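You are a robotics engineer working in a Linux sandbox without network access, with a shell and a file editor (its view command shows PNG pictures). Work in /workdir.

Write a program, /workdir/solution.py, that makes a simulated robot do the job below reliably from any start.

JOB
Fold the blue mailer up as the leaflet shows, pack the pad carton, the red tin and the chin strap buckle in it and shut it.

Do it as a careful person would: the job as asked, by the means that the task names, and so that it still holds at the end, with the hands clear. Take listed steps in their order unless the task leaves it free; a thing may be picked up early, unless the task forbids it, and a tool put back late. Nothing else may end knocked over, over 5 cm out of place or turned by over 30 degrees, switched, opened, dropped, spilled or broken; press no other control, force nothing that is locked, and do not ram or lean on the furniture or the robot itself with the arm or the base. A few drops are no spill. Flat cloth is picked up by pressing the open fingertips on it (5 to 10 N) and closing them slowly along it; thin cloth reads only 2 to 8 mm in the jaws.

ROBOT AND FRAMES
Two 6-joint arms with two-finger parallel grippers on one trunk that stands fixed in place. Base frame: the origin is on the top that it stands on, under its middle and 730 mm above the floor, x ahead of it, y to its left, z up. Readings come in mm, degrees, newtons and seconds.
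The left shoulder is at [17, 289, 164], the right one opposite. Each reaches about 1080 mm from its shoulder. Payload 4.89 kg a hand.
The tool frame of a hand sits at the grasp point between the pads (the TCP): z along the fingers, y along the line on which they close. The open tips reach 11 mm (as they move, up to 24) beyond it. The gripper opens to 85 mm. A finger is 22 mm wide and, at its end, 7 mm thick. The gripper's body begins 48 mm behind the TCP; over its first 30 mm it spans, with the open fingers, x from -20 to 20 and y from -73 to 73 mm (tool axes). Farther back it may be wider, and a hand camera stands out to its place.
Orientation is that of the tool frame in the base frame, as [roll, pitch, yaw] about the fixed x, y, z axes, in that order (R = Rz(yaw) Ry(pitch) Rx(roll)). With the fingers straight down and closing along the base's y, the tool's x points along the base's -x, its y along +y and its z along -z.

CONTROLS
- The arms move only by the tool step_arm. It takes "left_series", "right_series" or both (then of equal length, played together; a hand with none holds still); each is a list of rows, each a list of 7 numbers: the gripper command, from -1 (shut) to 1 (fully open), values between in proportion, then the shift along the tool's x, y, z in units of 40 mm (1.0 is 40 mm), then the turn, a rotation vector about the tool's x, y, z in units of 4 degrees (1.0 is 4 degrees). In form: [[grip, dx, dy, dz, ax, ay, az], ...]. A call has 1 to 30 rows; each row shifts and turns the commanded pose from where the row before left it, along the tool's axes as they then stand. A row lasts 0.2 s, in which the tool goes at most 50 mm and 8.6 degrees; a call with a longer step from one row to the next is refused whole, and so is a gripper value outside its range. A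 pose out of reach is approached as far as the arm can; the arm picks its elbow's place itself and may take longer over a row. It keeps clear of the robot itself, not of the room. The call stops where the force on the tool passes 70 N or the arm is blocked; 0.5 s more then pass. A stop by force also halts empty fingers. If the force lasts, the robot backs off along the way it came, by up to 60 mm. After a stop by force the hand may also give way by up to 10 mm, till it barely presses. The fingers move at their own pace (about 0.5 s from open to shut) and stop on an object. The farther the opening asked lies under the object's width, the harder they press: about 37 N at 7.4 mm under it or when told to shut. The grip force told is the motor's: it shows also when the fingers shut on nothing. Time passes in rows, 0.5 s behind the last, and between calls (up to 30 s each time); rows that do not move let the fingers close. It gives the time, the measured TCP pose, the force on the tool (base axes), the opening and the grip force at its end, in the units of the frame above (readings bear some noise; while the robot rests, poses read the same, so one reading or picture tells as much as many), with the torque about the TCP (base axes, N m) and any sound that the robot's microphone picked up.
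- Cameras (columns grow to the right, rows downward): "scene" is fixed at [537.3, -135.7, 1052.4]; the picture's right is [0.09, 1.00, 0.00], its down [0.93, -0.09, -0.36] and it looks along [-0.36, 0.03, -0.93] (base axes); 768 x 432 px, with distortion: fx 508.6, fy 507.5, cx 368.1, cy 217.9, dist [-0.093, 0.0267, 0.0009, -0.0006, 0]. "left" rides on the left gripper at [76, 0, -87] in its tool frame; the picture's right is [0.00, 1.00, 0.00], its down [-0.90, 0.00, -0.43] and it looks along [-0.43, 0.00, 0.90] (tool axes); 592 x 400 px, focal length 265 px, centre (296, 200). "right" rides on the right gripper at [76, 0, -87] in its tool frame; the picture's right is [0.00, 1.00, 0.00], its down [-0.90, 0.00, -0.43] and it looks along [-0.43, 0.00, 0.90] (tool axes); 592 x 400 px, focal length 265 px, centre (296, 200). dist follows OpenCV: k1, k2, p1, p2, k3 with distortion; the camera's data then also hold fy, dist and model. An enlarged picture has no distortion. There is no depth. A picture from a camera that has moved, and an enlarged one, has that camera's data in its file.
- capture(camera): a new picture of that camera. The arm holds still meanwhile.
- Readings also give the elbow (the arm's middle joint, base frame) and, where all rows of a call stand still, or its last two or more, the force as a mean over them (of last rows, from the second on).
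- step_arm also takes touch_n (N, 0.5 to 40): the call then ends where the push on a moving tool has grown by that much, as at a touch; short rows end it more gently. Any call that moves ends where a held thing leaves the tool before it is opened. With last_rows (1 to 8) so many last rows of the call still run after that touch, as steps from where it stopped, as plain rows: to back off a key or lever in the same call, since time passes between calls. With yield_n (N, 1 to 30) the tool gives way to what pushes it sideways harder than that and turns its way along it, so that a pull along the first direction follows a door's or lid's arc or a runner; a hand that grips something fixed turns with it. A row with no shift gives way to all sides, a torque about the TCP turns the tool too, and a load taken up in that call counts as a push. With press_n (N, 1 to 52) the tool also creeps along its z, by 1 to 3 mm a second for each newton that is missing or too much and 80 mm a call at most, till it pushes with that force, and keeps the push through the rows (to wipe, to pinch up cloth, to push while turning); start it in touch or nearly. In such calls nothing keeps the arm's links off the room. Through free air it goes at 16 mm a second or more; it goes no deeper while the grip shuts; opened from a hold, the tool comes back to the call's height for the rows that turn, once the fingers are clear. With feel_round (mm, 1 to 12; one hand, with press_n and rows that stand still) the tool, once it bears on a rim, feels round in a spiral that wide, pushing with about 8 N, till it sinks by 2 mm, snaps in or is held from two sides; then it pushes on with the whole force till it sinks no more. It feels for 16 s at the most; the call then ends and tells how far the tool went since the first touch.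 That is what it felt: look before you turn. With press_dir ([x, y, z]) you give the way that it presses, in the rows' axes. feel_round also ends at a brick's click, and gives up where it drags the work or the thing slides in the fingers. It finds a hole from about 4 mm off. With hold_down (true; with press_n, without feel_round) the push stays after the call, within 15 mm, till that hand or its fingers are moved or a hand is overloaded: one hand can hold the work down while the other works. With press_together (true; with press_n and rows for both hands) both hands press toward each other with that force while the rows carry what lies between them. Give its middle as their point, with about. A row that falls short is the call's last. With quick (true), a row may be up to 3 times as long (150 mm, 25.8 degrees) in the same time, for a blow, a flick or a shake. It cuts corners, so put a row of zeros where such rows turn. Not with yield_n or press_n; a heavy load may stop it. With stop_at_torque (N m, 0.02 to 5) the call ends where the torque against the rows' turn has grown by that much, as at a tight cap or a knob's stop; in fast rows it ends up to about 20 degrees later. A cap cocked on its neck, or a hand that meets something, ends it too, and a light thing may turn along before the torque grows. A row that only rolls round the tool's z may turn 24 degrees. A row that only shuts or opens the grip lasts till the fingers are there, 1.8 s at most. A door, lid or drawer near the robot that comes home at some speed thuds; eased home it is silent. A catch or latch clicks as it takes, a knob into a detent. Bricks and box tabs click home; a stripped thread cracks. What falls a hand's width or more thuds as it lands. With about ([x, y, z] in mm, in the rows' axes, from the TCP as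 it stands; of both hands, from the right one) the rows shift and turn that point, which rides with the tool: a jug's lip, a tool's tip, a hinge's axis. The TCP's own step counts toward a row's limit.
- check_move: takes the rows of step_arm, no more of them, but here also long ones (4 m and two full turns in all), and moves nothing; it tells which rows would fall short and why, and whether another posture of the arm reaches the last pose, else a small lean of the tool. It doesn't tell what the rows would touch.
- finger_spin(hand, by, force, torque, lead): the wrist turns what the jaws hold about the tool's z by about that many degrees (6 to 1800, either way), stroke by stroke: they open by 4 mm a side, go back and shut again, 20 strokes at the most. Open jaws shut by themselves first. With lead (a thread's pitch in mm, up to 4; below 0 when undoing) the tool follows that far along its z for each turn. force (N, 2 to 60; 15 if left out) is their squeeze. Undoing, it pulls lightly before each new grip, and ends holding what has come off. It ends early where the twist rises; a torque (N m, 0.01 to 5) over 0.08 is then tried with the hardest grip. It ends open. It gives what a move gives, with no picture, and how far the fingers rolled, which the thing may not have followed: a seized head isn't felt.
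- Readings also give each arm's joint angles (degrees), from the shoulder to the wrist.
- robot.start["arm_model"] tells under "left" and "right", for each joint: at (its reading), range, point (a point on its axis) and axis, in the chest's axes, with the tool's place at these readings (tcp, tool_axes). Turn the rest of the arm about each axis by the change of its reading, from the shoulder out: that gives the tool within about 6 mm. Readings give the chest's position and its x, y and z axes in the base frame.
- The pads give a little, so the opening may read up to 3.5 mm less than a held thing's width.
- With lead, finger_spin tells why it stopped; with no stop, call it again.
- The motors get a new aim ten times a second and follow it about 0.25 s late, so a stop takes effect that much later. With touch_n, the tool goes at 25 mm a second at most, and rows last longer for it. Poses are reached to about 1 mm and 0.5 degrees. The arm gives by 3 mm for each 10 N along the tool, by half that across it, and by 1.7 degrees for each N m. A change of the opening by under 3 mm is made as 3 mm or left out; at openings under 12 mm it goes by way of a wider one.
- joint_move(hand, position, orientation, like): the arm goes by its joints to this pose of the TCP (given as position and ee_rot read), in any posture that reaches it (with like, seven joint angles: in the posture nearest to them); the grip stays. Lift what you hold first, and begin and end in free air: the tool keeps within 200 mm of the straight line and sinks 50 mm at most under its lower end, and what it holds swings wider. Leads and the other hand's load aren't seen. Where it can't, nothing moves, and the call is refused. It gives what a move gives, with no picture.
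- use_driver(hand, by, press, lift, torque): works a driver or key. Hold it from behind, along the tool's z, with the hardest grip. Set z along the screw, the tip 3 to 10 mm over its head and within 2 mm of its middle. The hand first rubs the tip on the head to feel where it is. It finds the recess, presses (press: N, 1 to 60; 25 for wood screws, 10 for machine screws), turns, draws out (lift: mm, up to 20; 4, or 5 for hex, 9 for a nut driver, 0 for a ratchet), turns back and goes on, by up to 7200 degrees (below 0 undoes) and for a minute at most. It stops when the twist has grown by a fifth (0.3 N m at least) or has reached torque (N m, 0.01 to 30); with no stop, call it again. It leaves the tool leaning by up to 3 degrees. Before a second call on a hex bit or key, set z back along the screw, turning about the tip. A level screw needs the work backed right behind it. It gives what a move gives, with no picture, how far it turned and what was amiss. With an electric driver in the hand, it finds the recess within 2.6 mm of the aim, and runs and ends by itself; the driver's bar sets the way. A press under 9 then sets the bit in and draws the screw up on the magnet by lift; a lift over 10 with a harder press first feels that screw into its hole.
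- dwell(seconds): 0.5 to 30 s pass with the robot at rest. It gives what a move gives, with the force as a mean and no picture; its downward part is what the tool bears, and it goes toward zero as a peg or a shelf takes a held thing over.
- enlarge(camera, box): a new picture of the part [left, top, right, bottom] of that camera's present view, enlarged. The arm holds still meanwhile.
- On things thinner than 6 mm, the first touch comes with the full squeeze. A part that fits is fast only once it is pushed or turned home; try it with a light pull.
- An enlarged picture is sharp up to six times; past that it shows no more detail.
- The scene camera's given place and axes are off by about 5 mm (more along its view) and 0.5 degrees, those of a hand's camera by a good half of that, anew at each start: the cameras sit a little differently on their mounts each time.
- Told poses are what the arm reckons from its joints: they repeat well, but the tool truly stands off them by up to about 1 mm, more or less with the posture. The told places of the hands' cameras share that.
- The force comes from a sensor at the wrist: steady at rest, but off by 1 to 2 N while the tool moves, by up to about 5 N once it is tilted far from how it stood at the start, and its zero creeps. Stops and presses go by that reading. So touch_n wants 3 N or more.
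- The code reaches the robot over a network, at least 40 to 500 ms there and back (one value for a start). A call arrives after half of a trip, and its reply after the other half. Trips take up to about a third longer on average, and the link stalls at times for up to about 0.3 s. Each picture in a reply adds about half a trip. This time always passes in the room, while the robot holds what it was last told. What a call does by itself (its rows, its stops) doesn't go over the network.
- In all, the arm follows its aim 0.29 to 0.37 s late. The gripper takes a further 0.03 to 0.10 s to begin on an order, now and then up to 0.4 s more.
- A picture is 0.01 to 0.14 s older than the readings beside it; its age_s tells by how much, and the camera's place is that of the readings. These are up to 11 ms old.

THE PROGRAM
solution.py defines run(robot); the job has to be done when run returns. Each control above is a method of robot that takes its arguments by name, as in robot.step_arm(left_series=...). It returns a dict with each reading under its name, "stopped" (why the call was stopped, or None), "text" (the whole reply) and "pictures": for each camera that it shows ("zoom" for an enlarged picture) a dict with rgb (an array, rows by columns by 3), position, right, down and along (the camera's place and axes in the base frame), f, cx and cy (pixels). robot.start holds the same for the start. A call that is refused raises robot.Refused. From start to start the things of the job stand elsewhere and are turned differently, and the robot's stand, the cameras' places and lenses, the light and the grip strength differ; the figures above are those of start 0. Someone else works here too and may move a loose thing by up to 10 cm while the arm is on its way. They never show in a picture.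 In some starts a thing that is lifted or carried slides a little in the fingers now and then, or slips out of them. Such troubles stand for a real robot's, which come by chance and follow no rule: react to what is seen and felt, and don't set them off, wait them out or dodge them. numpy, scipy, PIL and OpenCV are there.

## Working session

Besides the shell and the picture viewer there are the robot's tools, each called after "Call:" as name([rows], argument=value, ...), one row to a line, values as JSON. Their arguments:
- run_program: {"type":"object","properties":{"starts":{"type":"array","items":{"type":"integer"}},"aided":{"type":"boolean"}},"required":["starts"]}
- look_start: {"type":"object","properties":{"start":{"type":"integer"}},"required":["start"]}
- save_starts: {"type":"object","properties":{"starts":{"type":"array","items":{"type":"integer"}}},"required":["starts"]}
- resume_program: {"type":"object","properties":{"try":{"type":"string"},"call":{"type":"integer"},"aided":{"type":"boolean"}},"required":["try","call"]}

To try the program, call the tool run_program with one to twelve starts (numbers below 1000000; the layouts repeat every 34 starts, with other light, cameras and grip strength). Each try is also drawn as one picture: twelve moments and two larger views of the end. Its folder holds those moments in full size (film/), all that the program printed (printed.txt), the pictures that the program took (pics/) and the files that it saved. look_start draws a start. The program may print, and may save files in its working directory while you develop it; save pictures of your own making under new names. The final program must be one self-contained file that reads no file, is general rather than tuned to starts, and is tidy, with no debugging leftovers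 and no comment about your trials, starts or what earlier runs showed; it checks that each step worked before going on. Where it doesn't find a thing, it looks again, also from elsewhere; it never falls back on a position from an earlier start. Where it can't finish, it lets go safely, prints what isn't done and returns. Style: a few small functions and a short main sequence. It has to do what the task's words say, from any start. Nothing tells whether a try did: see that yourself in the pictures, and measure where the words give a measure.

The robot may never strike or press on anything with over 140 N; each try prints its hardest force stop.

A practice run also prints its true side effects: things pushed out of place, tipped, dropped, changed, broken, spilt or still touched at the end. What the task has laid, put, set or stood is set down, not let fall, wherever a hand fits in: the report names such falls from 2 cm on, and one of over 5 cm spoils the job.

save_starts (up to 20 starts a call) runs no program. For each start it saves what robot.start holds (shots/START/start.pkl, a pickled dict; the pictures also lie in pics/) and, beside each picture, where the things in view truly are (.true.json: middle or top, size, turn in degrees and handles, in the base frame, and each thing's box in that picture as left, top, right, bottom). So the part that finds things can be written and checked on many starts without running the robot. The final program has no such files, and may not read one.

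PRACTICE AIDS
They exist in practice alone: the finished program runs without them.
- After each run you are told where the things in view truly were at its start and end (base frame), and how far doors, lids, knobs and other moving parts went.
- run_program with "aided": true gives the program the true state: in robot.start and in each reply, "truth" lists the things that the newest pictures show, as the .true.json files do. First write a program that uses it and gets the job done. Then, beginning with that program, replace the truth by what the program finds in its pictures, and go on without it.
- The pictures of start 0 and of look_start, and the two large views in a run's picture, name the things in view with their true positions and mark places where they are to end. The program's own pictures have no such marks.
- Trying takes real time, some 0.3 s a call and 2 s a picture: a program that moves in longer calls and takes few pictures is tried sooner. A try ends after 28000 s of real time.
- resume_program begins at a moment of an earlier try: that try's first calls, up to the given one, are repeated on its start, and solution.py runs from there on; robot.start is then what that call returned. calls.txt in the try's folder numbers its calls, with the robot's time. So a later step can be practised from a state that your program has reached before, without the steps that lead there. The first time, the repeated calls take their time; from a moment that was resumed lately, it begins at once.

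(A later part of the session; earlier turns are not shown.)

```bash
cd /workdir && cat dev/items.py
```

```text
LIFT = A([0, 0, 24, 0, 0])
WALL_TOP = 66


class Item:
    """A thing to pack: its size, that of its plain body, its colour as a whole and one that it shows somewhere,
    its slot in the box (x, y, x when pushed aside) and how far under its width the fingers may be told to close."""

    def __init__(self, name, length, width, body=None, colour=None, mark=None, slot=None, squeeze=16):
        self.name, self.length, self.width, self.body, self.colour, self.mark = name, length, width, body, colour, mark
        self.slot, self.squeeze, self.round = slot, squeeze, length == width
        self.c, self.z, self.yaw, self.tried, self.slipped = None, 0, 0, [], False

    def hand(self):
        return HANDS[int(self.c[1] < -60)]

    def outline(self, centre, yaw, size=None):
        corners = [(cos(a), sin(a), 0) for a in range(0, 360, 20)] if self.round else [(1, 1, 0), (-1, 1, 0), (-1, -1, 0), (1, -1, 0)]
        return A(corners) * (size or (self.length, self.width, 0)) / 2 @ rot(Z, yaw).T + [*centre[:2], 0]


def around(centre, reach):
    """An area of the table: x from, to, y from, to."""
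    return np.repeat(centre[:2], 2) + reach * A([-1, 1, -1, 1])


def locate(box, item, view, area, level):
    """Score, place and yaw of an item's best match within an area and on a level.
    A match without the mark counts less, except by the box, where an item that slips may tumble over."""
    def find(area, z, step, shape, yaws, ring):
        points = grid(area[0] - 72, area[1] + 72, area[2] - 72, area[3] + 72, z, step)
        (shade, seen), (marks, _) = (view.plan(getattr(view, colour), points) for colour in (item.colour, item.mark))
        within = np.pad(seen[72 // step:-72 // step, 72 // step:-72 // step], 72 // step)
        tumbled = item.slipped * (np.linalg.norm(points[..., :2] - box.stand(), axis=2) < 200)
        weight = np.clip(cv2.blur(marks * seen, (60 // step,) * 2) / .008 + tumbled, .45, 1) * within
        floor = seen & (points[..., 0] > box.edge)
        shade[floor] += (.5 - shade[floor]) * shade[floor].sum() / (floor.sum() + 1)
        return match(np.where(seen, shade, .5), points, lambda yaw: [shape(yaw)], [0] if item.round else yaws, ring, weight)
    def silhouette(yaw):
        foot = item.outline((x, y), yaw, item.body)
        return np.vstack([foot, view.shadow(foot + (level + item.body[2]) * Z, level)]) - [x, y, 0]
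    _, (x, y), yaw = find(area, level + 8, 4, lambda yaw: item.outline((0, 0), yaw), range(0, 180, 15), 14)
    return find(around((x, y), 16), level, 1, silhouette, yaw + np.arange(-20, 21, 1.5), 6)


def grip(pose, gap=0):
    """The waypoint for a pose: x, y, height of the item's foot, the camera's heading, the hand's lean that way."""
    x, y, z, heading, tilt = pose
    way = rot(Z, heading) @ X
    return A([x, y, z + 4.5 + 11 * sin(abs(tilt))]), lean(way, tilt, way), gap


def pose_of(point):
    """The pose of a waypoint."""
    (x, y, z), R, _ = point
    heading = np.degrees(np.arctan2(R[1, 0], R[0, 0]))
    tilt = np.degrees(np.arcsin(-R[:, 2] @ rot(Z, heading) @ X))
    return A([x, y, z - 4.5 - 11 * sin(abs(tilt)), heading, tilt])


def swing(hand, *poses):
    """The poses on a way that curves round the arm's own foot."""
    x0, y0, _ = SHOULDER[hand]
    def polar(x, y, z, heading, tilt):
        angle = np.degrees(np.arctan2(y - y0, x - x0))
        return angle, np.hypot(x - x0, y - y0), z, wrap(heading - angle, -150 * SIGN[hand]), tilt
    steps = [polar(*poses[0])]
    for pose in poses[1:]:
        n = 2 + int(np.max(np.abs(np.subtract(polar(*pose), steps[-1])) / [8, 40, 40, 14, 14]))
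        steps += list(np.linspace(steps[-1], polar(*pose), n)[1:])
    return [A([x0 + r * cos(a), y0 + r * sin(a), z, a + turn, tilt]) for a, r, z, turn, tilt in steps]


def balls(*rods):
    """Centres and radii of balls strung along rods (end, end, radius)."""
    return np.vstack([np.column_stack([np.linspace(a, b, 9), [radius] * 9]) for a, b, radius in rods])


def apart(a, b):
    return (cdist(a[:, :3], b[:, :3]) - a[:, 3:] - b[:, 3]).min()


VICE = balls(([-55, 378, 216], [115, 378, 216], 10), ([-20, 460, 230], [80, 460, 230], 50),
             ([-35, 465, 285], [85, 465, 285], 35), ([-35, 465, 285], [-35, 620, 285], 35))


def elbow_room(hand, point, edge, standing=np.zeros((1, 4))):
    """How far (mm) the arm at a waypoint keeps from itself, its joints' ends, the pole, the wall, the vice and what stands.
    The vice is taken as near as it can be, so a lack of room there counts less."""
    (tip, R, _), sign, shoulder = point, SIGN[hand], SHOULDER[hand]
    wrist, ahead = tip - 260 * R[:, 2], rot(Z, bearing(hand, tip, R)) @ X
    across = np.cross(ahead, Z) * sign
    link = unit(np.cross(across, R[:, 2])) * sign
    out, up = (wrist - 100 * link - shoulder) @ np.column_stack([ahead, Z])
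    bend = np.degrees(np.arccos(np.clip((out ** 2 + up ** 2 - 425 ** 2 - 392 ** 2) / (2 * 425 * 392), -1, 1)))
    rise = np.degrees(np.arctan2(out, up) - np.arctan2(392 * sin(bend), 425 + 392 * cos(bend)))
    elbow = shoulder + 425 * (ahead * sin(rise) + Z * cos(rise))
    roll = np.degrees(np.arctan2(R[:, 1] @ link, -R[:, 0] @ link))
    on = lambda x, y, z: tip + R @ A([x, y, z])
    near = balls((shoulder - 150 * Z, shoulder, 95), (shoulder, shoulder + 150 * across, 84),
                 (shoulder + 138 * across, elbow + 138 * across, 86))
    far = balls((wrist - 100 * link - 162 * across, wrist - 100 * link - 70 * across, 42), (wrist - 20 * link, wrist + 40 * link, 42),
                (wrist, on(0, 0, -123), 40), (on(0, -50, -86), on(0, 50, -86), 28), (on(0, -25, -12), on(0, 25, -12), 21),
                (on(40, 0, -138), on(78, 0, -110), 21), (on(-48, 0, -148), on(-48, 0, -128), 20))
    room = balls((0 * Z, 70 * Z, 60), (0 * Z, 400 * Z, 25), ([-100, -170, 100], [-100, 170, 100], 10))
    vice = apart(far, VICE + [edge, 0, 0, 0])
    behind = min(elbow[0], (elbow + 150 * across)[0]) - 85 - (edge - 700)
    jaws = balls((on(0, -45, -45), on(0, 45, -45), 22), (on(-25, 0, -5), on(25, 0, -5), 26))
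    return min(apart(near, far[18:]), apart(far, room), max(vice, vice / 4), apart(np.vstack([far[27:], jaws]), standing),
               behind, 6 * (159 - bend), 5 * (bend - 15), 3 * (170 - abs(roll)))


def slack(hand, pose, box):
    return elbow_room(hand, grip(pose), box.edge, box.standing)


def gate(hand, edge):
    """The pose beside the folding place by which a hand leaves for its side of the table and returns."""
    return A([edge - 150, 85, 120, 198, 15] if hand == 'left' else [edge - 75, -215, 120, 198, 15])


def porch(hand, edge):
    """Where a hand comes down to the gate's height with its elbow clear of the wall."""
    return gate(hand, edge) + A([60, -60, 0, 0, 0]) * (hand == 'right')


def backed(pose, mm):
    tip, R, _ = grip(pose)
    return pose - [*(R[:, 2] * mm), 0, 0]


def holds(item):
    """Poses and widths by which to take an item, the best first and by one end last, without those that failed twice."""
    turns = range(0, 360, 20) if item.round else (0, 180, 90, 270)
    found = [(A([*item.c, item.z, item.yaw + turn, tilt]), item.length if turn % 180 else item.width)
             for tilt in (15, 25, 35, -35, -45) for turn in turns]
    ends = [(pose - [*rot(Z, pose[3]) @ X * (item.length - width) * .6, 0, 0], width) for pose, width in found if pose[4] == -45]
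    found = sorted(found, key=lambda hold: abs(hold[0][4]) + 40 * (hold[1] > item.width)) + ends
    return [(pose, width) for pose, width in found if sum(np.abs(wrap(pose - old)).max() < 8 for old in item.tried) < 2]


def finger_room(pose, width, others):
    """How far the open fingers keep from other items."""
    tip, R, _ = grip(pose)
    fingers = [tip + side * R[:, 1] * (width / 2 + 12) + along * rot(Z, pose[3]) @ X for side in (-1, 1) for along in (-11, 0, 20)]
    gaps = [-cv2.pointPolygonTest(o.outline(o.c, o.yaw)[:, :2].astype('f4'), tuple(f[:2]), True) for o in others for f in fingers]
    return 2 * min(gaps, default=99)


def free_floor(shapes):
    """Gives a function that tells how far an outline keeps from these outlines, seen from above."""
    cell = lambda points: np.clip(np.round(points[:, :2] / 4 + [75, 190]).astype(np.int32), 0, [249, 379])
    free = np.ones((380, 250), np.uint8)
    for shape in shapes:
        cv2.fillPoly(free, [cell(shape)], 0)
    far = np.minimum(cv2.distanceTransform(free, cv2.DIST_L2, 5).T, 99) * 4
    return lambda outline: far[tuple(cell(np.vstack([outline, (outline + np.roll(outline, 1, 0)) / 2])).T)].min()


def best(options, rating, enough):
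    """The first option that is rated well enough, or else the best one; with its rating."""
    rated = [(-99, 1, None)]
    for option in options:
        rated.append((rating(option), -len(rated), option))
        if rated[-1][0] >= enough:
            break
    return max(rated)[::2]


def roomiest(hand, box, points, enough):
    return best(points, lambda point: elbow_room(hand, point, box.edge), enough)[1]


def way_slack(hand, box, *poses):
    return min(slack(hand, pose, box) for pose in swing(hand, *poses))


def access(hand, box, pose):
    """The slack in a pose and on the way from it to the gate."""
    there = slack(hand, pose, box)
    return there if there < -20 else way_slack(hand, box, pose, backed(pose, 90), gate(hand, box.edge))


def choose_rest(item, pose, width, others, far, box, packing):
    """Where to set a held item down: out of the way, or else where it can be gripped anew for packing."""
    hand, near = item.hand(), free_floor([o.outline(o.c, o.yaw) for o in others])
    turns = range(0, 360, 60) if item.round else (0, 180) if width == item.width else (90, 270)
    def rating(to):
        outline = item.outline(to, item.yaw + to[3] - pose[3])
        if far(outline) < 16 or near(outline) < 36 or outline[:, 0].max() > box.edge - 15 or slack(hand, to, box) < 7:
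            return -99
        if packing and all(access(hand, box, A([*to[:3], to[3] + turn, 15])) < 12 for turn in turns):
            return -99
        return min(way_slack(hand, box, pose + LIFT, to + LIFT), access(hand, box, to))
    options = [A([x, y * SIGN[hand], 0, pose[3] + turn, pose[4]])
               for x in np.arange(box.edge - 55, 5, -20) for y in range(140, 461, 20) for turn in range(-150, 181, 30)]
    aim = gate(hand, box.edge) if packing else pose
    options.sort(key=lambda to: np.hypot(*(to - aim)[:2]) + abs(to[3] - pose[3]) / 2)
    return best(options, rating, min(7, slack(hand, pose + LIFT, box) - 2))


def choose_hold(item, others, far, box, packing):
    """A hold that the arm can reach, and the place of rest that it leads to: none if it leads straight into the box."""
    points = rim_points(box)[::5]
    box.standing = np.vstack([np.insert(points[points[:, 2] > item.z + 20], 3, 2, axis=1), [0, 0, 0, 0]])
    rating = lambda hold: min(finger_room(*hold, others), access(item.hand(), box, hold[0]))
    ranked = sorted([(min(rating(hold), 7), hold) for hold in holds(item)], key=lambda rated: -rated[0])
    for room, (pose, width) in ranked:
        if packing and room > 3 and pose[4] == 15 and width == item.width:
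            return pose, width, None
    for room, (pose, width) in ranked[:8]:
        way, to = choose_rest(item, pose, width, others, far, box, packing)
        if way > min(room, 5) - 4 and room > -14:
            return pose, width, to
    raise Failed(f'the {item.name} is out of reach')


def follow(arms, hand, gap, *poses, **options):
    return arms.go(hand, *[grip(pose, gap) for pose in swing(hand, *poses)], **options)


def go_home(arms, box, hand, pose):
    follow(arms, hand, arms.gap[hand], pose, gate(hand, box.edge), porch(hand, box.edge))


def find_item(box, item, views, area, least=.42):
    score, place, yaw = max((locate(box, item, view, area, item.z) for view in views), key=lambda found: found[0])
    log('  find',item.name,round(score,2),place,yaw,item.z)
    if score > least:
        item.c, item.yaw = place, yaw
    return score > least


def spot(arms, box, hand, item, centre):
    return find_item(box, item, [picture(arms, hand)], around(centre, 120))


def search(arms, box, item, views):
    """Finds an item anywhere on the table, in the pictures given or else in new ones from other places."""
    for again in range(3):
        if find_item(box, item, survey(arms, again + 1) if again else views, (-30, box.edge, -530, 530)):
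            return
    raise Failed(f'the {item.name} is nowhere to be seen')


def find_again(arms, box, item):
    """Finds an item on top of a side wall, if the views from both hands agree on that, or else on the table."""
    views, item.z = [look(arms, box, hand) for hand in HANDS], 0
    for side in (-1, 1):
        scores, places, yaws = zip(*(locate(box, item, view, around(box.c + box.R @ X * side * 90, 20), WALL_TOP) for view in views))
        log('  wall',A(scores)*100,*places)
        if min(scores) > .4 and np.linalg.norm(places[0] - places[1]) < 8:
            item.c, item.z, item.yaw = places[0], WALL_TOP, yaws[0]
            return
    search(arms, box, item, views + survey(arms, 1))


def holding(arms, hand, width):
    return -12 < arms.opening(hand) - width < 4 and arms.squeezing(hand)


def take(arms, box, item, hand, pose, width):
    """Looks at an item again from close by and grips it; gives the pose, or None if the plan has to be made anew."""
    gap, was = min(width + 24, 85), (item.c, item.yaw)
    stand_off(arms, other(hand))
    travel(arms, hand, grip(porch(hand, box.edge), gap), HIGH)
    follow(arms, hand, gap, porch(hand, box.edge), gate(hand, box.edge), backed(pose, 90), backed(pose, 90))
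    if not spot(arms, box, hand, item, item.c):
        item.c = None
        return None
    shift, turn = item.c - was[0], 0 if item.round else wrap(2 * (item.yaw - was[1])) / 2
    if np.hypot(*shift) > 12 or abs(turn) > 12:
        return None
    pose = pose + [*shift, 0, turn, 0]
    arms.go(hand, grip(backed(pose, 70), gap), grip(backed(pose, 32), gap), mm=20)
    if not arms.go(hand, grip(pose, gap), mm=5, touch_n=6):
        arms.go(hand, *[grip(pose, min(width + 13, 85))] * 3, *[grip(pose, width - item.squeeze)] * 3)
        show(arms,box,f"gripped {arms.now[hand+'_finger_force']}",hand[0])
        if holding(arms, hand, width):
            arms.laden.add(hand)
            item.z = 0
            return pose
    arms.go(hand, *[arms.here(hand, gap=gap)] * 2, grip(backed(pose, 90), gap), mm=20)


def carry(arms, item, hand, width, *poses):
    """Carries the held item along the poses; tells whether it is still in the fingers."""
    follow(arms, hand, arms.gap[hand], *poses, mm=30)
    arms.sync(hand)
    if not holding(arms, hand, width):
        print(f'The {item.name} has slipped from the fingers.')
        item.slipped = True
        arms.laden.discard(hand)
    return hand in arms.laden


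def set_down(arms, item, hand, width, play, *poses):
    """Carries the held item along the poses and lowers it at the last till it touches; tells whether it got there."""
    to = poses[-1]
    arrived = carry(arms, item, hand, width, *poses[:-1], to + LIFT)
    if arrived:
        arms.go(hand, grip(to - LIFT / 6, arms.gap[hand]), mm=2, touch_n=5)
        log('   set',arms.tip(hand),arms.opening(hand))
        arms.go(hand, *[arms.here(hand, Z * .5, min(width + play, 85))] * 3)
    arms.laden.discard(hand)
    arms.go(hand, *[grip(backed(to, mm), arms.gap[hand]) for mm in (30, 90, 90)], mm=20)
    return arrived


def push_aside(arms, box, hand, item):
    """Pushes an item towards a side wall, to make room for the next. The lean keeps the wrist off the lid."""
    u, v, end = item.slot
    side, behind = np.sign(end - u), item.width / 2 + 7.5
    at = lambda u, aside: box.at([u, v, 11], lean(aside * side * X - Y, 15 * np.hypot(1, aside), -Y))
    start = at(u - side * (behind + 7), .6)
    arms.go(hand, *[drawn_back(start, mm) for mm in (90, 90, 25)], mm=20)
    if not arms.go(hand, start, mm=5, touch_n=6):
        show(arms,box,'push from',hand[0])
        arms.go(hand, at(end - side * behind, .1), start, mm=8)
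    arms.go(hand, drawn_back(start, 90), mm=20)


def put_in(arms, box, item, hand, pose):
    """Sets an item down where the hand fits into the box and pushes it to its place; tells whether it shows there."""
    inside = lambda u, v, z: A([*(box.c + box.R @ [u, v, 0])[:2], z, box.yaw - 90, 15])
    u, v, end = item.slot
    way = pose, backed(pose, 90), gate(hand, box.edge), inside(box.side(hand) * 135, -15, 100), inside(u, 0, 95)
    if not (carry(arms, item, hand, item.width, *way) and set_down(arms, item, hand, item.width, 8, way[-1], inside(u, v, 3))):
        return False
    if end != u:
        push_aside(arms, box, hand, item)
    return find_item(box, item, [look(arms, box, hand)], around(inside((u + end) / 2, v, 0), 40), .25)


def handle(arms, box, item, others, far, packing):
    """One go at moving an item: out of the way, or into the box. Tells whether it was seen afterwards."""
    hand = item.hand()
    pose, width, to = choose_hold(item, others, far, box, packing)
    item.tried.append(pose)
    log('hold',item.name,pose,width,to)
    held = take(arms, box, item, hand, pose, width)
    if held is not None and to is None:
        return put_in(arms, box, item, hand, held)
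    seen = item.c is not None and not item.z
    if held is not None:
        set_down(arms, item, hand, width, 20, held, held + LIFT, to)
        seen, pose = spot(arms, box, hand, item, to), to
    go_home(arms, box, hand, backed(pose, 90))
    return seen


def move_item(arms, box, item, others, far, packing):
    """Handles an item and finds it again, whatever happens."""
    if not attempt(arms, handle, box, item, others, far, packing):
        persist(arms, find_again, box, item)


def clear_way(arms, box, items):
    """Moves the items out of the area that the blank sweeps on its way to the folding place."""
    start, end = box.c[:2], box.stand()
    far = free_floor([shape for t in np.linspace(0, 1, 6) for shape in outlines(start + t * (end - start), box.yaw, {})] +
                     [shape for yaw in np.arange(box.yaw, -73, -5) for shape in outlines(end, yaw, {'front': 85})])
    for _ in range(12):
        in_way = [item for item in items if far(item.outline(item.c, item.yaw)) < 10]
        if not in_way:
            return
        move_item(arms, box, in_way[0], [item for item in items if item is not in_way[0]], far, False)
    raise Failed('the way for the mailer is not clear')


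def make_room(arms, box, item):
    """Brings the box to its place; or aside, if the item lies so close to a side wall there that no hand fits in between."""
    u, v = (item.c - box.stand()) @ rot(Z, -72)[:2, :2]
    settle(arms, box, 70 * np.sign(u) if 85 < abs(u) < 180 and abs(v) < 80 and not item.z else 0)


def pack(arms, box, item, others):
    for _ in range(12):
        persist(arms, make_room, box, item)
        move_item(arms, box, item, others, free_floor([Item('box', 330, 260).outline(box.c, box.yaw)]), True)
        log('   in box at',(item.c - box.c[:2]) @ box.R[:2, :2],wrap(item.yaw-box.yaw))
        if (np.abs((item.c - box.c[:2]) @ box.R[:2, :2]) < [75, 45]).all() and not item.z:
            return
    raise Failed(f'the {item.name} is not in the box')
```

Call:
run_program(starts=[0,1,2,3,4,5,6,7,8,9,10,12], aided=true)

```text
start 0: the program ran to its end; ended at 1676 s after 734 calls; force stops 0; side effects: spares pads was dropped, not set down; pad carton was let fall 9 cm into its place; picture: runs/097_start0/film.png
truly, at the start (base frame, mm): blue mailer middle [175.0, -87.0, 2.0], turned 60.0 degrees; pad carton middle [214.0, -429.0, 9.0], turned 128.0 degrees; blue mailer inside top [171.0, -85.0, 3.0], turned 60.0 degrees; red tin middle [255.0, 253.0, 9.0], turned 139.0 degrees; chin strap buckle middle [161.0, 295.0, 8.0], turned -29.0 degrees; vice screw bar middle [380.0, 428.0, 216.0], turned to -0.0 degrees (shut 0.0, open 200.0); blue mailer right inner wall middle [272.0, 81.0, 2.0], turned to 0.0 degrees (shut 90.0, open 0.0); blue mailer right front ear middle [307.0, -31.0, 2.0], turned to -0.0 degrees (shut 90.0, open 0.0); blue mailer right wall top middle [255.0, 51.0, 2.0], turned to 0.0 degrees (shut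 90.0, open 0.0); vice jaw middle [380.0, 502.0, 240.0], slid to -0.0 (shut 0.0, open 80.0); blue mailer right outer wall middle [237.0, 21.0, 2.0], turned to -0.0 degrees (shut 90.0, open 0.0)
truly, at the end (base frame, mm): blue mailer middle [260.0, -52.0, 2.0], turned -76.0 degrees; pad carton middle [265.0, -72.0, 12.0], turned 15.0 degrees; blue mailer inside top [264.0, -51.0, 3.0], turned -76.0 degrees; red tin middle [274.0, -17.0, 12.0], turned -101.0 degrees; chin strap buckle middle [252.0, -42.0, 28.0], turned 17.0 degrees; vice screw bar middle [380.0, 428.0, 216.0], turned to -0.0 degrees (shut 0.0, open 200.0); vice jaw middle [380.0, 502.0, 240.0], slid to -0.0 (shut 0.0, open 80.0); blue mailer right wall top middle [282.0, -139.0, 65.0], turned to 88.1 degrees (shut 90.0, open 0.0); blue mailer right outer wall middle [283.0, -142.0, 33.0], turned to 89.6 degrees (shut 90.0, open 0.0); blue mailer right lid wing middle [281.0, -130.0, 39.0], turned to 91.4 degrees (shut 90.0, open 0.0); blue mailer right inner wall middle [281.0, -136.0, 34.0], turned to 91.3 degrees (shut 90.0, open 0.0); blue mailer right front ear middle [251.0, -147.0, 32.0], turned to 89.5 degrees (shut 90.0, open 0.0); blue mailer lid middle [261.0, -52.0, 62.0], turned to 91.5 degrees (shut 90.0, open 0.0); blue mailer back wall middle [315.0, -38.0, 33.0], turned to 90.9 degrees (shut 90.0, open 0.0); blue mailer left wall top middle [238.0, 36.0, 65.0], turned to 88.1 degrees (shut 90.0, open 0.0); blue mailer tuck flap middle [208.0, -65.0, 32.0], turned to 88.1 degrees (shut 90.0, open 0.0)
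truly, parts that move: vice screw bar turns from 0 (shut) to 200 (open) degrees: -0 at the start, -0 to -0 on the way, -0 at the end; blue mailer right inner wall turns from 90 (shut) to 0 (open) degrees: 0 at the start, 0 to 109.9 on the way, 91.3 at the end; blue mailer right front ear turns from 90 (shut) to 0 (open) degrees: -0 at the start, -27.9 to 146 on the way, 89.5 at the end; blue mailer right wall top turns from 90 (shut) to 0 (open) degrees: 0 at the start, 0 to 99.1 on the way, 88.1 at the end; vice jaw slides from 0 (shut) to 80 (open) mm: -0 at the start, -0 to -0 on the way, -0 at the end; blue mailer right outer wall turns from 90 (shut) to 0 (open) degrees: -0 at the start, -0 to 90.4 on the way, 89.6 at the end; blue mailer right back ear turns from 90 (shut) to 0 (open) degrees: 0 at the start, -41.5 to 145.9 on the way, 89.5 at the end; blue mailer right lid wing turns from 90 (shut) to 0 (open) degrees: 0 at the start, -1.5 to 156.8 on the way, 91.4 at the end
The pad carton has slipped from the fingers.
The pad carton has slipped from the fingers.
The red tin has slipped from the fingers.
The red tin has slipped from the fingers.
The chin strap buckle has slipped from the fingers.
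The chin strap buckle has slipped from the fingers.
The mailer is folded, packed and shut.

start 1: the program ran to its end; ended at 1363 s after 613 calls; force stops 0; side effects: none; picture: runs/097_start1/film.png
truly, at the start (base frame, mm): blue mailer middle [194.0, -33.0, 2.0], turned 75.0 degrees; pad carton middle [13.0, -264.0, 9.0], turned -53.0 degrees; blue mailer inside top [191.0, -31.0, 3.0], turned 75.0 degrees; red tin middle [192.0, 347.0, 9.0], turned 174.0 degrees; chin strap buckle middle [277.0, 378.0, 8.0], turned 140.0 degrees; vice screw bar middle [380.0, 528.0, 216.0], turned to -0.0 degrees (shut 0.0, open 200.0); vice jaw middle [380.0, 602.0, 240.0], slid to -0.0 (shut 0.0, open 80.0); sanding block middle [710.0, 728.0, 185.0], turned -6.0 degrees; blue mailer front wall middle [279.0, -55.0, 2.0], turned to 0.0 degrees (shut 90.0, open 0.0); blue mailer right front ear middle [308.0, 56.0, 2.0], turned to -0.0 degrees (shut 90.0, open 0.0); blue mailer left front ear middle [248.0, -166.0, 2.0], turned to -0.0 degrees (shut 90.0, open 0.0); left finishing bench drawer middle [671.0, 796.0, 48.0], slid to 0.0 (shut 0.0, open 415.0)
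truly, at the end (base frame, mm): blue mailer middle [272.0, 10.0, 2.0], turned -72.0 degrees; pad carton middle [299.0, -176.0, 9.0], turned -162.0 degrees; blue mailer inside top [275.0, 11.0, 3.0], turned -72.0 degrees; red tin middle [192.0, 347.0, 9.0], turned 174.0 degrees; chin strap buckle middle [277.0, 378.0, 8.0], turned 140.0 degrees; blue mailer left lid wing middle [293.0, 128.0, 120.0], turned to -0.3 degrees (shut 90.0, open 0.0); blue mailer right lid wing middle [358.0, -72.0, 120.0], turned to 1.1 degrees (shut 90.0, open 0.0); blue mailer tuck flap middle [326.0, 28.0, 202.0], turned to -0.0 degrees (shut 90.0, open 0.0); vice jaw middle [380.0, 602.0, 240.0], slid to -0.0 (shut 0.0, open 80.0); blue mailer lid middle [326.0, 28.0, 120.0], turned to 0.1 degrees (shut 90.0, open 0.0); blue mailer right wall top middle [300.0, -76.0, 65.0], turned to 88.2 degrees (shut 90.0, open 0.0); blue mailer left wall top middle [243.0, 96.0, 65.0], turned to 89.4 degrees (shut 90.0, open 0.0); blue mailer right outer wall middle [301.0, -79.0, 33.0], turned to 89.6 degrees (shut 90.0, open 0.0); blue mailer right inner wall middle [298.0, -72.0, 34.0], turned to 91.1 degrees (shut 90.0, open 0.0); blue mailer left outer wall middle [242.0, 99.0, 33.0], turned to 89.6 degrees (shut 90.0, open 0.0); blue mailer left inner wall middle [245.0, 92.0, 34.0], turned to 90.0 degrees (shut 90.0, open 0.0)
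truly, parts that move: vice screw bar turns from 0 (shut) to 200 (open) degrees: -0 at the start, -0 to -0 on the way, -0 at the end; vice jaw slides from 0 (shut) to 80 (open) mm: -0 at the start, -0 to -0 on the way, -0 at the end; blue mailer front wall turns from 90 (shut) to 0 (open) degrees: 0 at the start, 0 to 146.8 on the way, 89.8 at the end; blue mailer right front ear turns from 90 (shut) to 0 (open) degrees: -0 at the start, -27.9 to 144.9 on the way, 89.5 at the end; blue mailer left front ear turns from 90 (shut) to 0 (open) degrees: -0 at the start, -27.9 to 144.7 on the way, 89.5 at the end; left finishing bench drawer slides from 0 (shut) to 415 (open) mm: 0 at the start, 0 to 0 on the way, 0 at the end; blue mailer right inner wall turns from 90 (shut) to 0 (open) degrees: 0 at the start, 0 to 110.4 on the way, 91.1 at the end; blue mailer right wall top turns from 90 (shut) to 0 (open) degrees: 0 at the start, 0 to 98.7 on the way, 88.2 at the end
The pad carton has slipped from the fingers.
The pad carton has slipped from the fingers.
Stopped: the pad carton is not in the box. Not done: packing the pad carton, packing the red tin, packing the chin strap buckle, folding a wing, folding the tuck, folding a wing, shutting the lid, pressing the lid home

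start 2: the program ran to its end; ended at 1168 s after 493 calls; force stops 0; side effects: spares pads was dropped, not set down; pad carton was let fall 10 cm into its place; picture: runs/097_start2/film.png
truly, at the start (base frame, mm): blue mailer middle [228.0, -16.0, 2.0], turned 87.0 degrees; pad carton middle [262.0, -329.0, 9.0], turned -100.0 degrees; blue mailer inside top [224.0, -16.0, 3.0], turned 87.0 degrees; red tin middle [214.0, 319.0, 9.0], turned 8.0 degrees; chin strap buckle middle [90.0, 266.0, 8.0], turned 80.0 degrees; vice screw bar middle [430.0, 478.0, 216.0], turned to -0.0 degrees (shut 0.0, open 200.0); vice jaw middle [430.0, 553.0, 240.0], slid to -0.0 (shut 0.0, open 80.0); blue mailer left front ear middle [309.0, -135.0, 2.0], turned to -0.0 degrees (shut 90.0, open 0.0); blue mailer right front ear middle [319.0, 95.0, 2.0], turned to -0.0 degrees (shut 90.0, open 0.0); blue mailer right inner wall middle [236.0, 178.0, 2.0], turned to 0.0 degrees (shut 90.0, open 0.0); blue mailer front wall middle [315.0, -20.0, 2.0], turned to 0.0 degrees (shut 90.0, open 0.0); blue mailer right wall top middle [235.0, 144.0, 2.0], turned to 0.0 degrees (shut 90.0, open 0.0); blue mailer right outer wall middle [233.0, 109.0, 2.0], turned to -0.0 degrees (shut 90.0, open 0.0)
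truly, at the end (base frame, mm): blue mailer middle [323.0, 10.0, 2.0], turned -72.0 degrees; pad carton middle [369.0, -156.0, 24.0], turned 25.0 degrees; blue mailer inside top [327.0, 11.0, 3.0], turned -72.0 degrees; red tin middle [214.0, 319.0, 9.0], turned 8.0 degrees; chin strap buckle middle [90.0, 266.0, 8.0], turned 80.0 degrees; blue mailer left lid wing middle [345.0, 128.0, 120.0], turned to 0.1 degrees (shut 90.0, open 0.0); blue mailer tuck flap middle [379.0, 28.0, 202.0], turned to -0.0 degrees (shut 90.0, open 0.0); blue mailer right lid wing middle [411.0, -72.0, 120.0], turned to 0.1 degrees (shut 90.0, open 0.0); blue mailer lid middle [378.0, 28.0, 120.0], turned to -0.4 degrees (shut 90.0, open 0.0); blue mailer right wall top middle [351.0, -76.0, 65.0], turned to 89.0 degrees (shut 90.0, open 0.0); blue mailer left wall top middle [295.0, 96.0, 65.0], turned to 88.1 degrees (shut 90.0, open 0.0); blue mailer right outer wall middle [352.0, -79.0, 33.0], turned to 89.6 degrees (shut 90.0, open 0.0); blue mailer right inner wall middle [350.0, -72.0, 34.0], turned to 90.4 degrees (shut 90.0, open 0.0); blue mailer left outer wall middle [294.0, 99.0, 33.0], turned to 89.6 degrees (shut 90.0, open 0.0); blue mailer left inner wall middle [296.0, 92.0, 34.0], turned to 91.2 degrees (shut 90.0, open 0.0); blue mailer back wall middle [377.0, 27.0, 33.0], turned to 89.6 degrees (shut 90.0, open 0.0)
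truly, parts that move: vice screw bar turns from 0 (shut) to 200 (open) degrees: -0 at the start, -0 to -0 on the way, -0 at the end; vice jaw slides from 0 (shut) to 80 (open) mm: -0 at the start, -0 to -0 on the way, -0 at the end; blue mailer left front ear turns from 90 (shut) to 0 (open) degrees: -0 at the start, -24.9 to 144.4 on the way, 89.5 at the end; blue mailer right front ear turns from 90 (shut) to 0 (open) degrees: -0 at the start, -24.9 to 146.1 on the way, 89.5 at the end; blue mailer right inner wall turns from 90 (shut) to 0 (open) degrees: 0 at the start, 0 to 109.9 on the way, 90.4 at the end; blue mailer front wall turns from 90 (shut) to 0 (open) degrees: 0 at the start, 0 to 145.5 on the way, 89.5 at the end; blue mailer right wall top turns from 90 (shut) to 0 (open) degrees: 0 at the start, 0 to 99 on the way, 89 at the end; blue mailer right outer wall turns from 90 (shut) to 0 (open) degrees: -0 at the start, -0 to 90.4 on the way, 89.6 at the end
The pad carton has slipped from the fingers.
The pad carton has slipped from the fingers.
Stopped: the pad carton is not in the box. Not done: packing the pad carton, packing the red tin, packing the chin strap buckle, folding a wing, folding the tuck, folding a wing, shutting the lid, pressing the lid home

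start 3: the program ran to its end; ended at 1280 s after 576 calls; force stops 0; side effects: spares pads was dropped, not set down; spares buckle was dropped, not set down; pad carton was let fall 10 cm into its place; chin strap buckle was let fall 10 cm into its place; picture: runs/097_start3/film.png
truly, at the start (base frame, mm): blue mailer middle [253.0, -30.0, 2.0], turned 91.0 degrees; pad carton middle [-5.0, -256.0, 9.0], turned 95.0 degrees; blue mailer inside top [249.0, -31.0, 3.0], turned 91.0 degrees; red tin middle [170.0, 230.0, 9.0], turned -98.0 degrees; chin strap buckle middle [241.0, 331.0, 8.0], turned -136.0 degrees; vice screw bar middle [380.0, 528.0, 216.0], turned to -0.0 degrees (shut 0.0, open 200.0); vice jaw middle [380.0, 602.0, 240.0], slid to -0.0 (shut 0.0, open 80.0); blue mailer left front ear middle [342.0, -143.0, 2.0], turned to -0.0 degrees (shut 90.0, open 0.0); blue mailer front wall middle [341.0, -28.0, 2.0], turned to -0.0 degrees (shut 90.0, open 0.0); sanding block middle [710.0, 728.0, 185.0], turned -6.0 degrees; blue mailer left outer wall middle [256.0, -155.0, 2.0], turned to -0.0 degrees (shut 90.0, open 0.0); blue mailer left wall top middle [257.0, -190.0, 2.0], turned to 0.0 degrees (shut 90.0, open 0.0); blue mailer left inner wall middle [258.0, -224.0, 2.0], turned to 0.0 degrees (shut 90.0, open 0.0); blue mailer right front ear middle [337.0, 87.0, 2.0], turned to -0.0 degrees (shut 90.0, open 0.0)
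truly, at the end (base frame, mm): blue mailer middle [261.0, -50.0, 2.0], turned -76.0 degrees; pad carton middle [267.0, -91.0, 12.0], turned -167.0 degrees; blue mailer inside top [265.0, -49.0, 3.0], turned -76.0 degrees; red tin middle [274.0, -20.0, 12.0], turned -104.0 degrees; chin strap buckle middle [231.0, -3.0, 11.0], turned -132.0 degrees; vice screw bar middle [380.0, 528.0, 216.0], turned to -0.0 degrees (shut 0.0, open 200.0); blue mailer right wall top middle [283.0, -138.0, 65.0], turned to 88.2 degrees (shut 90.0, open 0.0); vice jaw middle [380.0, 602.0, 240.0], slid to -0.0 (shut 0.0, open 80.0); blue mailer right outer wall middle [283.0, -141.0, 33.0], turned to 89.6 degrees (shut 90.0, open 0.0); blue mailer right lid wing middle [282.0, -129.0, 39.0], turned to 91.0 degrees (shut 90.0, open 0.0); blue mailer right inner wall middle [282.0, -134.0, 34.0], turned to 91.1 degrees (shut 90.0, open 0.0); blue mailer right front ear middle [252.0, -145.0, 32.0], turned to 89.5 degrees (shut 90.0, open 0.0); blue mailer lid middle [261.0, -50.0, 62.0], turned to 91.5 degrees (shut 90.0, open 0.0); blue mailer back wall middle [315.0, -36.0, 33.0], turned to 90.9 degrees (shut 90.0, open 0.0); blue mailer left wall top middle [239.0, 38.0, 65.0], turned to 87.7 degrees (shut 90.0, open 0.0); blue mailer tuck flap middle [209.0, -63.0, 32.0], turned to 88.1 degrees (shut 90.0, open 0.0)
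truly, parts that move: vice screw bar turns from 0 (shut) to 200 (open) degrees: -0 at the start, -0 to -0 on the way, -0 at the end; vice jaw slides from 0 (shut) to 80 (open) mm: -0 at the start, -0 to -0 on the way, -0 at the end; blue mailer left front ear turns from 90 (shut) to 0 (open) degrees: -0 at the start, -25.8 to 144.4 on the way, 89.5 at the end; blue mailer front wall turns from 90 (shut) to 0 (open) degrees: -0 at the start, -0 to 145.8 on the way, 89.3 at the end; blue mailer left outer wall turns from 90 (shut) to 0 (open) degrees: -0 at the start, -0.1 to 90.4 on the way, 89.6 at the end; blue mailer left wall top turns from 90 (shut) to 0 (open) degrees: 0 at the start, -0.8 to 99.5 on the way, 87.7 at the end; blue mailer left inner wall turns from 90 (shut) to 0 (open) degrees: 0 at the start, 0 to 109.5 on the way, 91.9 at the end; blue mailer right front ear turns from 90 (shut) to 0 (open) degrees: -0 at the start, -25.8 to 143.3 on the way, 89.5 at the end
The pad carton has slipped from the fingers.
The red tin has slipped from the fingers.
The red tin has slipped from the fingers.
The chin strap buckle has slipped from the fingers.
The chin strap buckle has slipped from the fingers.
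The mailer is folded, packed and shut.

start 4: the program ran to its end; ended at 1546 s after 675 calls; force stops 0; side effects: spares tin was dropped, not set down; spares buckle was dropped, not set down; red tin was let fall 9 cm into its place; chin strap buckle was let fall 9 cm into its place; picture: runs/097_start4/film.png
truly, at the start (base frame, mm): blue mailer middle [232.0, 57.0, 2.0], turned 78.0 degrees; pad carton middle [59.0, -234.0, 9.0], turned -86.0 degrees; blue mailer inside top [228.0, 58.0, 3.0], turned 78.0 degrees; red tin middle [330.0, 318.0, 9.0], turned 106.0 degrees; chin strap buckle middle [129.0, 293.0, 8.0], turned -42.0 degrees; vice screw bar middle [430.0, 478.0, 216.0], turned to -0.0 degrees (shut 0.0, open 200.0); vice jaw middle [430.0, 552.0, 240.0], slid to -0.0 (shut 0.0, open 80.0); blue mailer right inner wall middle [272.0, 247.0, 2.0], turned to 0.0 degrees (shut 90.0, open 0.0); blue mailer right wall top middle [265.0, 214.0, 2.0], turned to 0.0 degrees (shut 90.0, open 0.0); blue mailer front wall middle [318.0, 39.0, 2.0], turned to 0.0 degrees (shut 90.0, open 0.0); blue mailer right outer wall middle [258.0, 179.0, 2.0], turned to -0.0 degrees (shut 90.0, open 0.0); blue mailer right front ear middle [340.0, 152.0, 2.0], turned to -0.0 degrees (shut 90.0, open 0.0); blue mailer left front ear middle [293.0, -73.0, 2.0], turned to -0.0 degrees (shut 90.0, open 0.0); blue mailer right back ear middle [171.0, 187.0, 2.0], turned to 0.0 degrees (shut 90.0, open 0.0); blue mailer right lid wing middle [82.0, 196.0, 2.0], turned to 0.0 degrees (shut 90.0, open 0.0); blue mailer left outer wall middle [206.0, -65.0, 2.0], turned to -0.0 degrees (shut 90.0, open 0.0)
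truly, at the end (base frame, mm): blue mailer middle [308.0, -50.0, 2.0], turned -76.0 degrees; pad carton middle [322.0, -99.0, 12.0], turned -160.0 degrees; blue mailer inside top [312.0, -49.0, 3.0], turned -76.0 degrees; red tin middle [287.0, -8.0, 12.0], turned -29.0 degrees; chin strap buckle middle [293.0, -53.0, 11.0], turned -178.0 degrees; vice screw bar middle [430.0, 478.0, 216.0], turned to -0.0 degrees (shut 0.0, open 200.0); vice jaw middle [430.0, 552.0, 240.0], slid to -0.0 (shut 0.0, open 80.0); blue mailer right wall top middle [331.0, -138.0, 65.0], turned to 87.2 degrees (shut 90.0, open 0.0); blue mailer right outer wall middle [331.0, -141.0, 33.0], turned to 89.6 degrees (shut 90.0, open 0.0); blue mailer right lid wing middle [330.0, -130.0, 39.0], turned to 89.6 degrees (shut 90.0, open 0.0); blue mailer right inner wall middle [330.0, -134.0, 34.0], turned to 92.1 degrees (shut 90.0, open 0.0); blue mailer right front ear middle [300.0, -145.0, 32.0], turned to 89.5 degrees (shut 90.0, open 0.0); blue mailer lid middle [309.0, -50.0, 62.0], turned to 91.5 degrees (shut 90.0, open 0.0); blue mailer back wall middle [363.0, -36.0, 33.0], turned to 90.9 degrees (shut 90.0, open 0.0); blue mailer left wall top middle [286.0, 37.0, 65.0], turned to 89.0 degrees (shut 90.0, open 0.0); blue mailer tuck flap middle [256.0, -63.0, 32.0], turned to 88.1 degrees (shut 90.0, open 0.0)
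truly, parts that move: vice screw bar turns from 0 (shut) to 200 (open) degrees: -0 at the start, -0 to -0 on the way, -0 at the end; vice jaw slides from 0 (shut) to 80 (open) mm: -0 at the start, -0 to -0 on the way, -0 at the end; blue mailer right inner wall turns from 90 (shut) to 0 (open) degrees: 0 at the start, 0 to 110.1 on the way, 92.1 at the end; blue mailer right wall top turns from 90 (shut) to 0 (open) degrees: 0 at the start, 0 to 98.7 on the way, 87.2 at the end; blue mailer front wall turns from 90 (shut) to 0 (open) degrees: 0 at the start, 0 to 146.9 on the way, 89.4 at the end; blue mailer right outer wall turns from 90 (shut) to 0 (open) degrees: -0 at the start, -0 to 90.4 on the way, 89.6 at the end; blue mailer right front ear turns from 90 (shut) to 0 (open) degrees: -0 at the start, -27.9 to 144.8 on the way, 89.5 at the end; blue mailer left front ear turns from 90 (shut) to 0 (open) degrees: -0 at the start, -27.9 to 145.4 on the way, 89.5 at the end
The pad carton has slipped from the fingers.
The pad carton has slipped from the fingers.
The red tin has slipped from the fingers.
The chin strap buckle has slipped from the fingers.
The chin strap buckle has slipped from the fingers.
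The mailer is folded, packed and shut.

start 5: the program ran to its end; ended at 1581 s after 676 calls; force stops 0; side effects: spares tin was dropped, not set down; red tin was let fall 8 cm into its place; picture: runs/097_start5/film.png
truly, at the start (base frame, mm): blue mailer middle [225.0, 10.0, 2.0], turned 103.0 degrees; pad carton middle [142.0, -269.0, 9.0], turned 165.0 degrees; blue mailer inside top [221.0, 9.0, 3.0], turned 103.0 degrees; red tin middle [64.0, 159.0, 9.0], turned 12.0 degrees; blue mailer left front ear middle [336.0, -82.0, 2.0], turned to -0.0 degrees (shut 90.0, open 0.0); blue mailer front wall middle [311.0, 30.0, 2.0], turned to 0.0 degrees (shut 90.0, open 0.0); blue mailer left wall top middle [261.0, -145.0, 2.0], turned to 0.0 degrees (shut 90.0, open 0.0); blue mailer left outer wall middle [253.0, -112.0, 2.0], turned to -0.0 degrees (shut 90.0, open 0.0); blue mailer left inner wall middle [269.0, -179.0, 2.0], turned to 0.0 degrees (shut 90.0, open 0.0)
truly, at the end (base frame, mm): blue mailer middle [260.0, -51.0, 2.0], turned -76.0 degrees; pad carton middle [277.0, -100.0, 12.0], turned 19.0 degrees; blue mailer inside top [264.0, -50.0, 3.0], turned -76.0 degrees; red tin middle [240.0, -8.0, 12.0], turned -174.0 degrees; chin strap buckle middle [247.0, -48.0, 11.0], turned 9.0 degrees; blue mailer right wall top middle [283.0, -138.0, 65.0], turned to 88.2 degrees (shut 90.0, open 0.0); blue mailer right outer wall middle [283.0, -141.0, 33.0], turned to 89.6 degrees (shut 90.0, open 0.0); blue mailer right lid wing middle [282.0, -129.0, 39.0], turned to 91.0 degrees (shut 90.0, open 0.0); blue mailer right inner wall middle [282.0, -134.0, 34.0], turned to 91.2 degrees (shut 90.0, open 0.0);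 blue mailer right front ear middle [252.0, -146.0, 32.0], turned to 89.5 degrees (shut 90.0, open 0.0); blue mailer lid middle [261.0, -50.0, 62.0], turned to 91.5 degrees (shut 90.0, open 0.0); blue mailer back wall middle [315.0, -37.0, 33.0], turned to 90.9 degrees (shut 90.0, open 0.0); blue mailer left wall top middle [238.0, 37.0, 65.0], turned to 87.0 degrees (shut 90.0, open 0.0); blue mailer left outer wall middle [238.0, 40.0, 33.0], turned to 89.6 degrees (shut 90.0, open 0.0); blue mailer tuck flap middle [208.0, -64.0, 32.0], turned to 88.1 degrees (shut 90.0, open 0.0); blue mailer front wall middle [205.0, -65.0, 33.0], turned to 89.3 degrees (shut 90.0, open 0.0)
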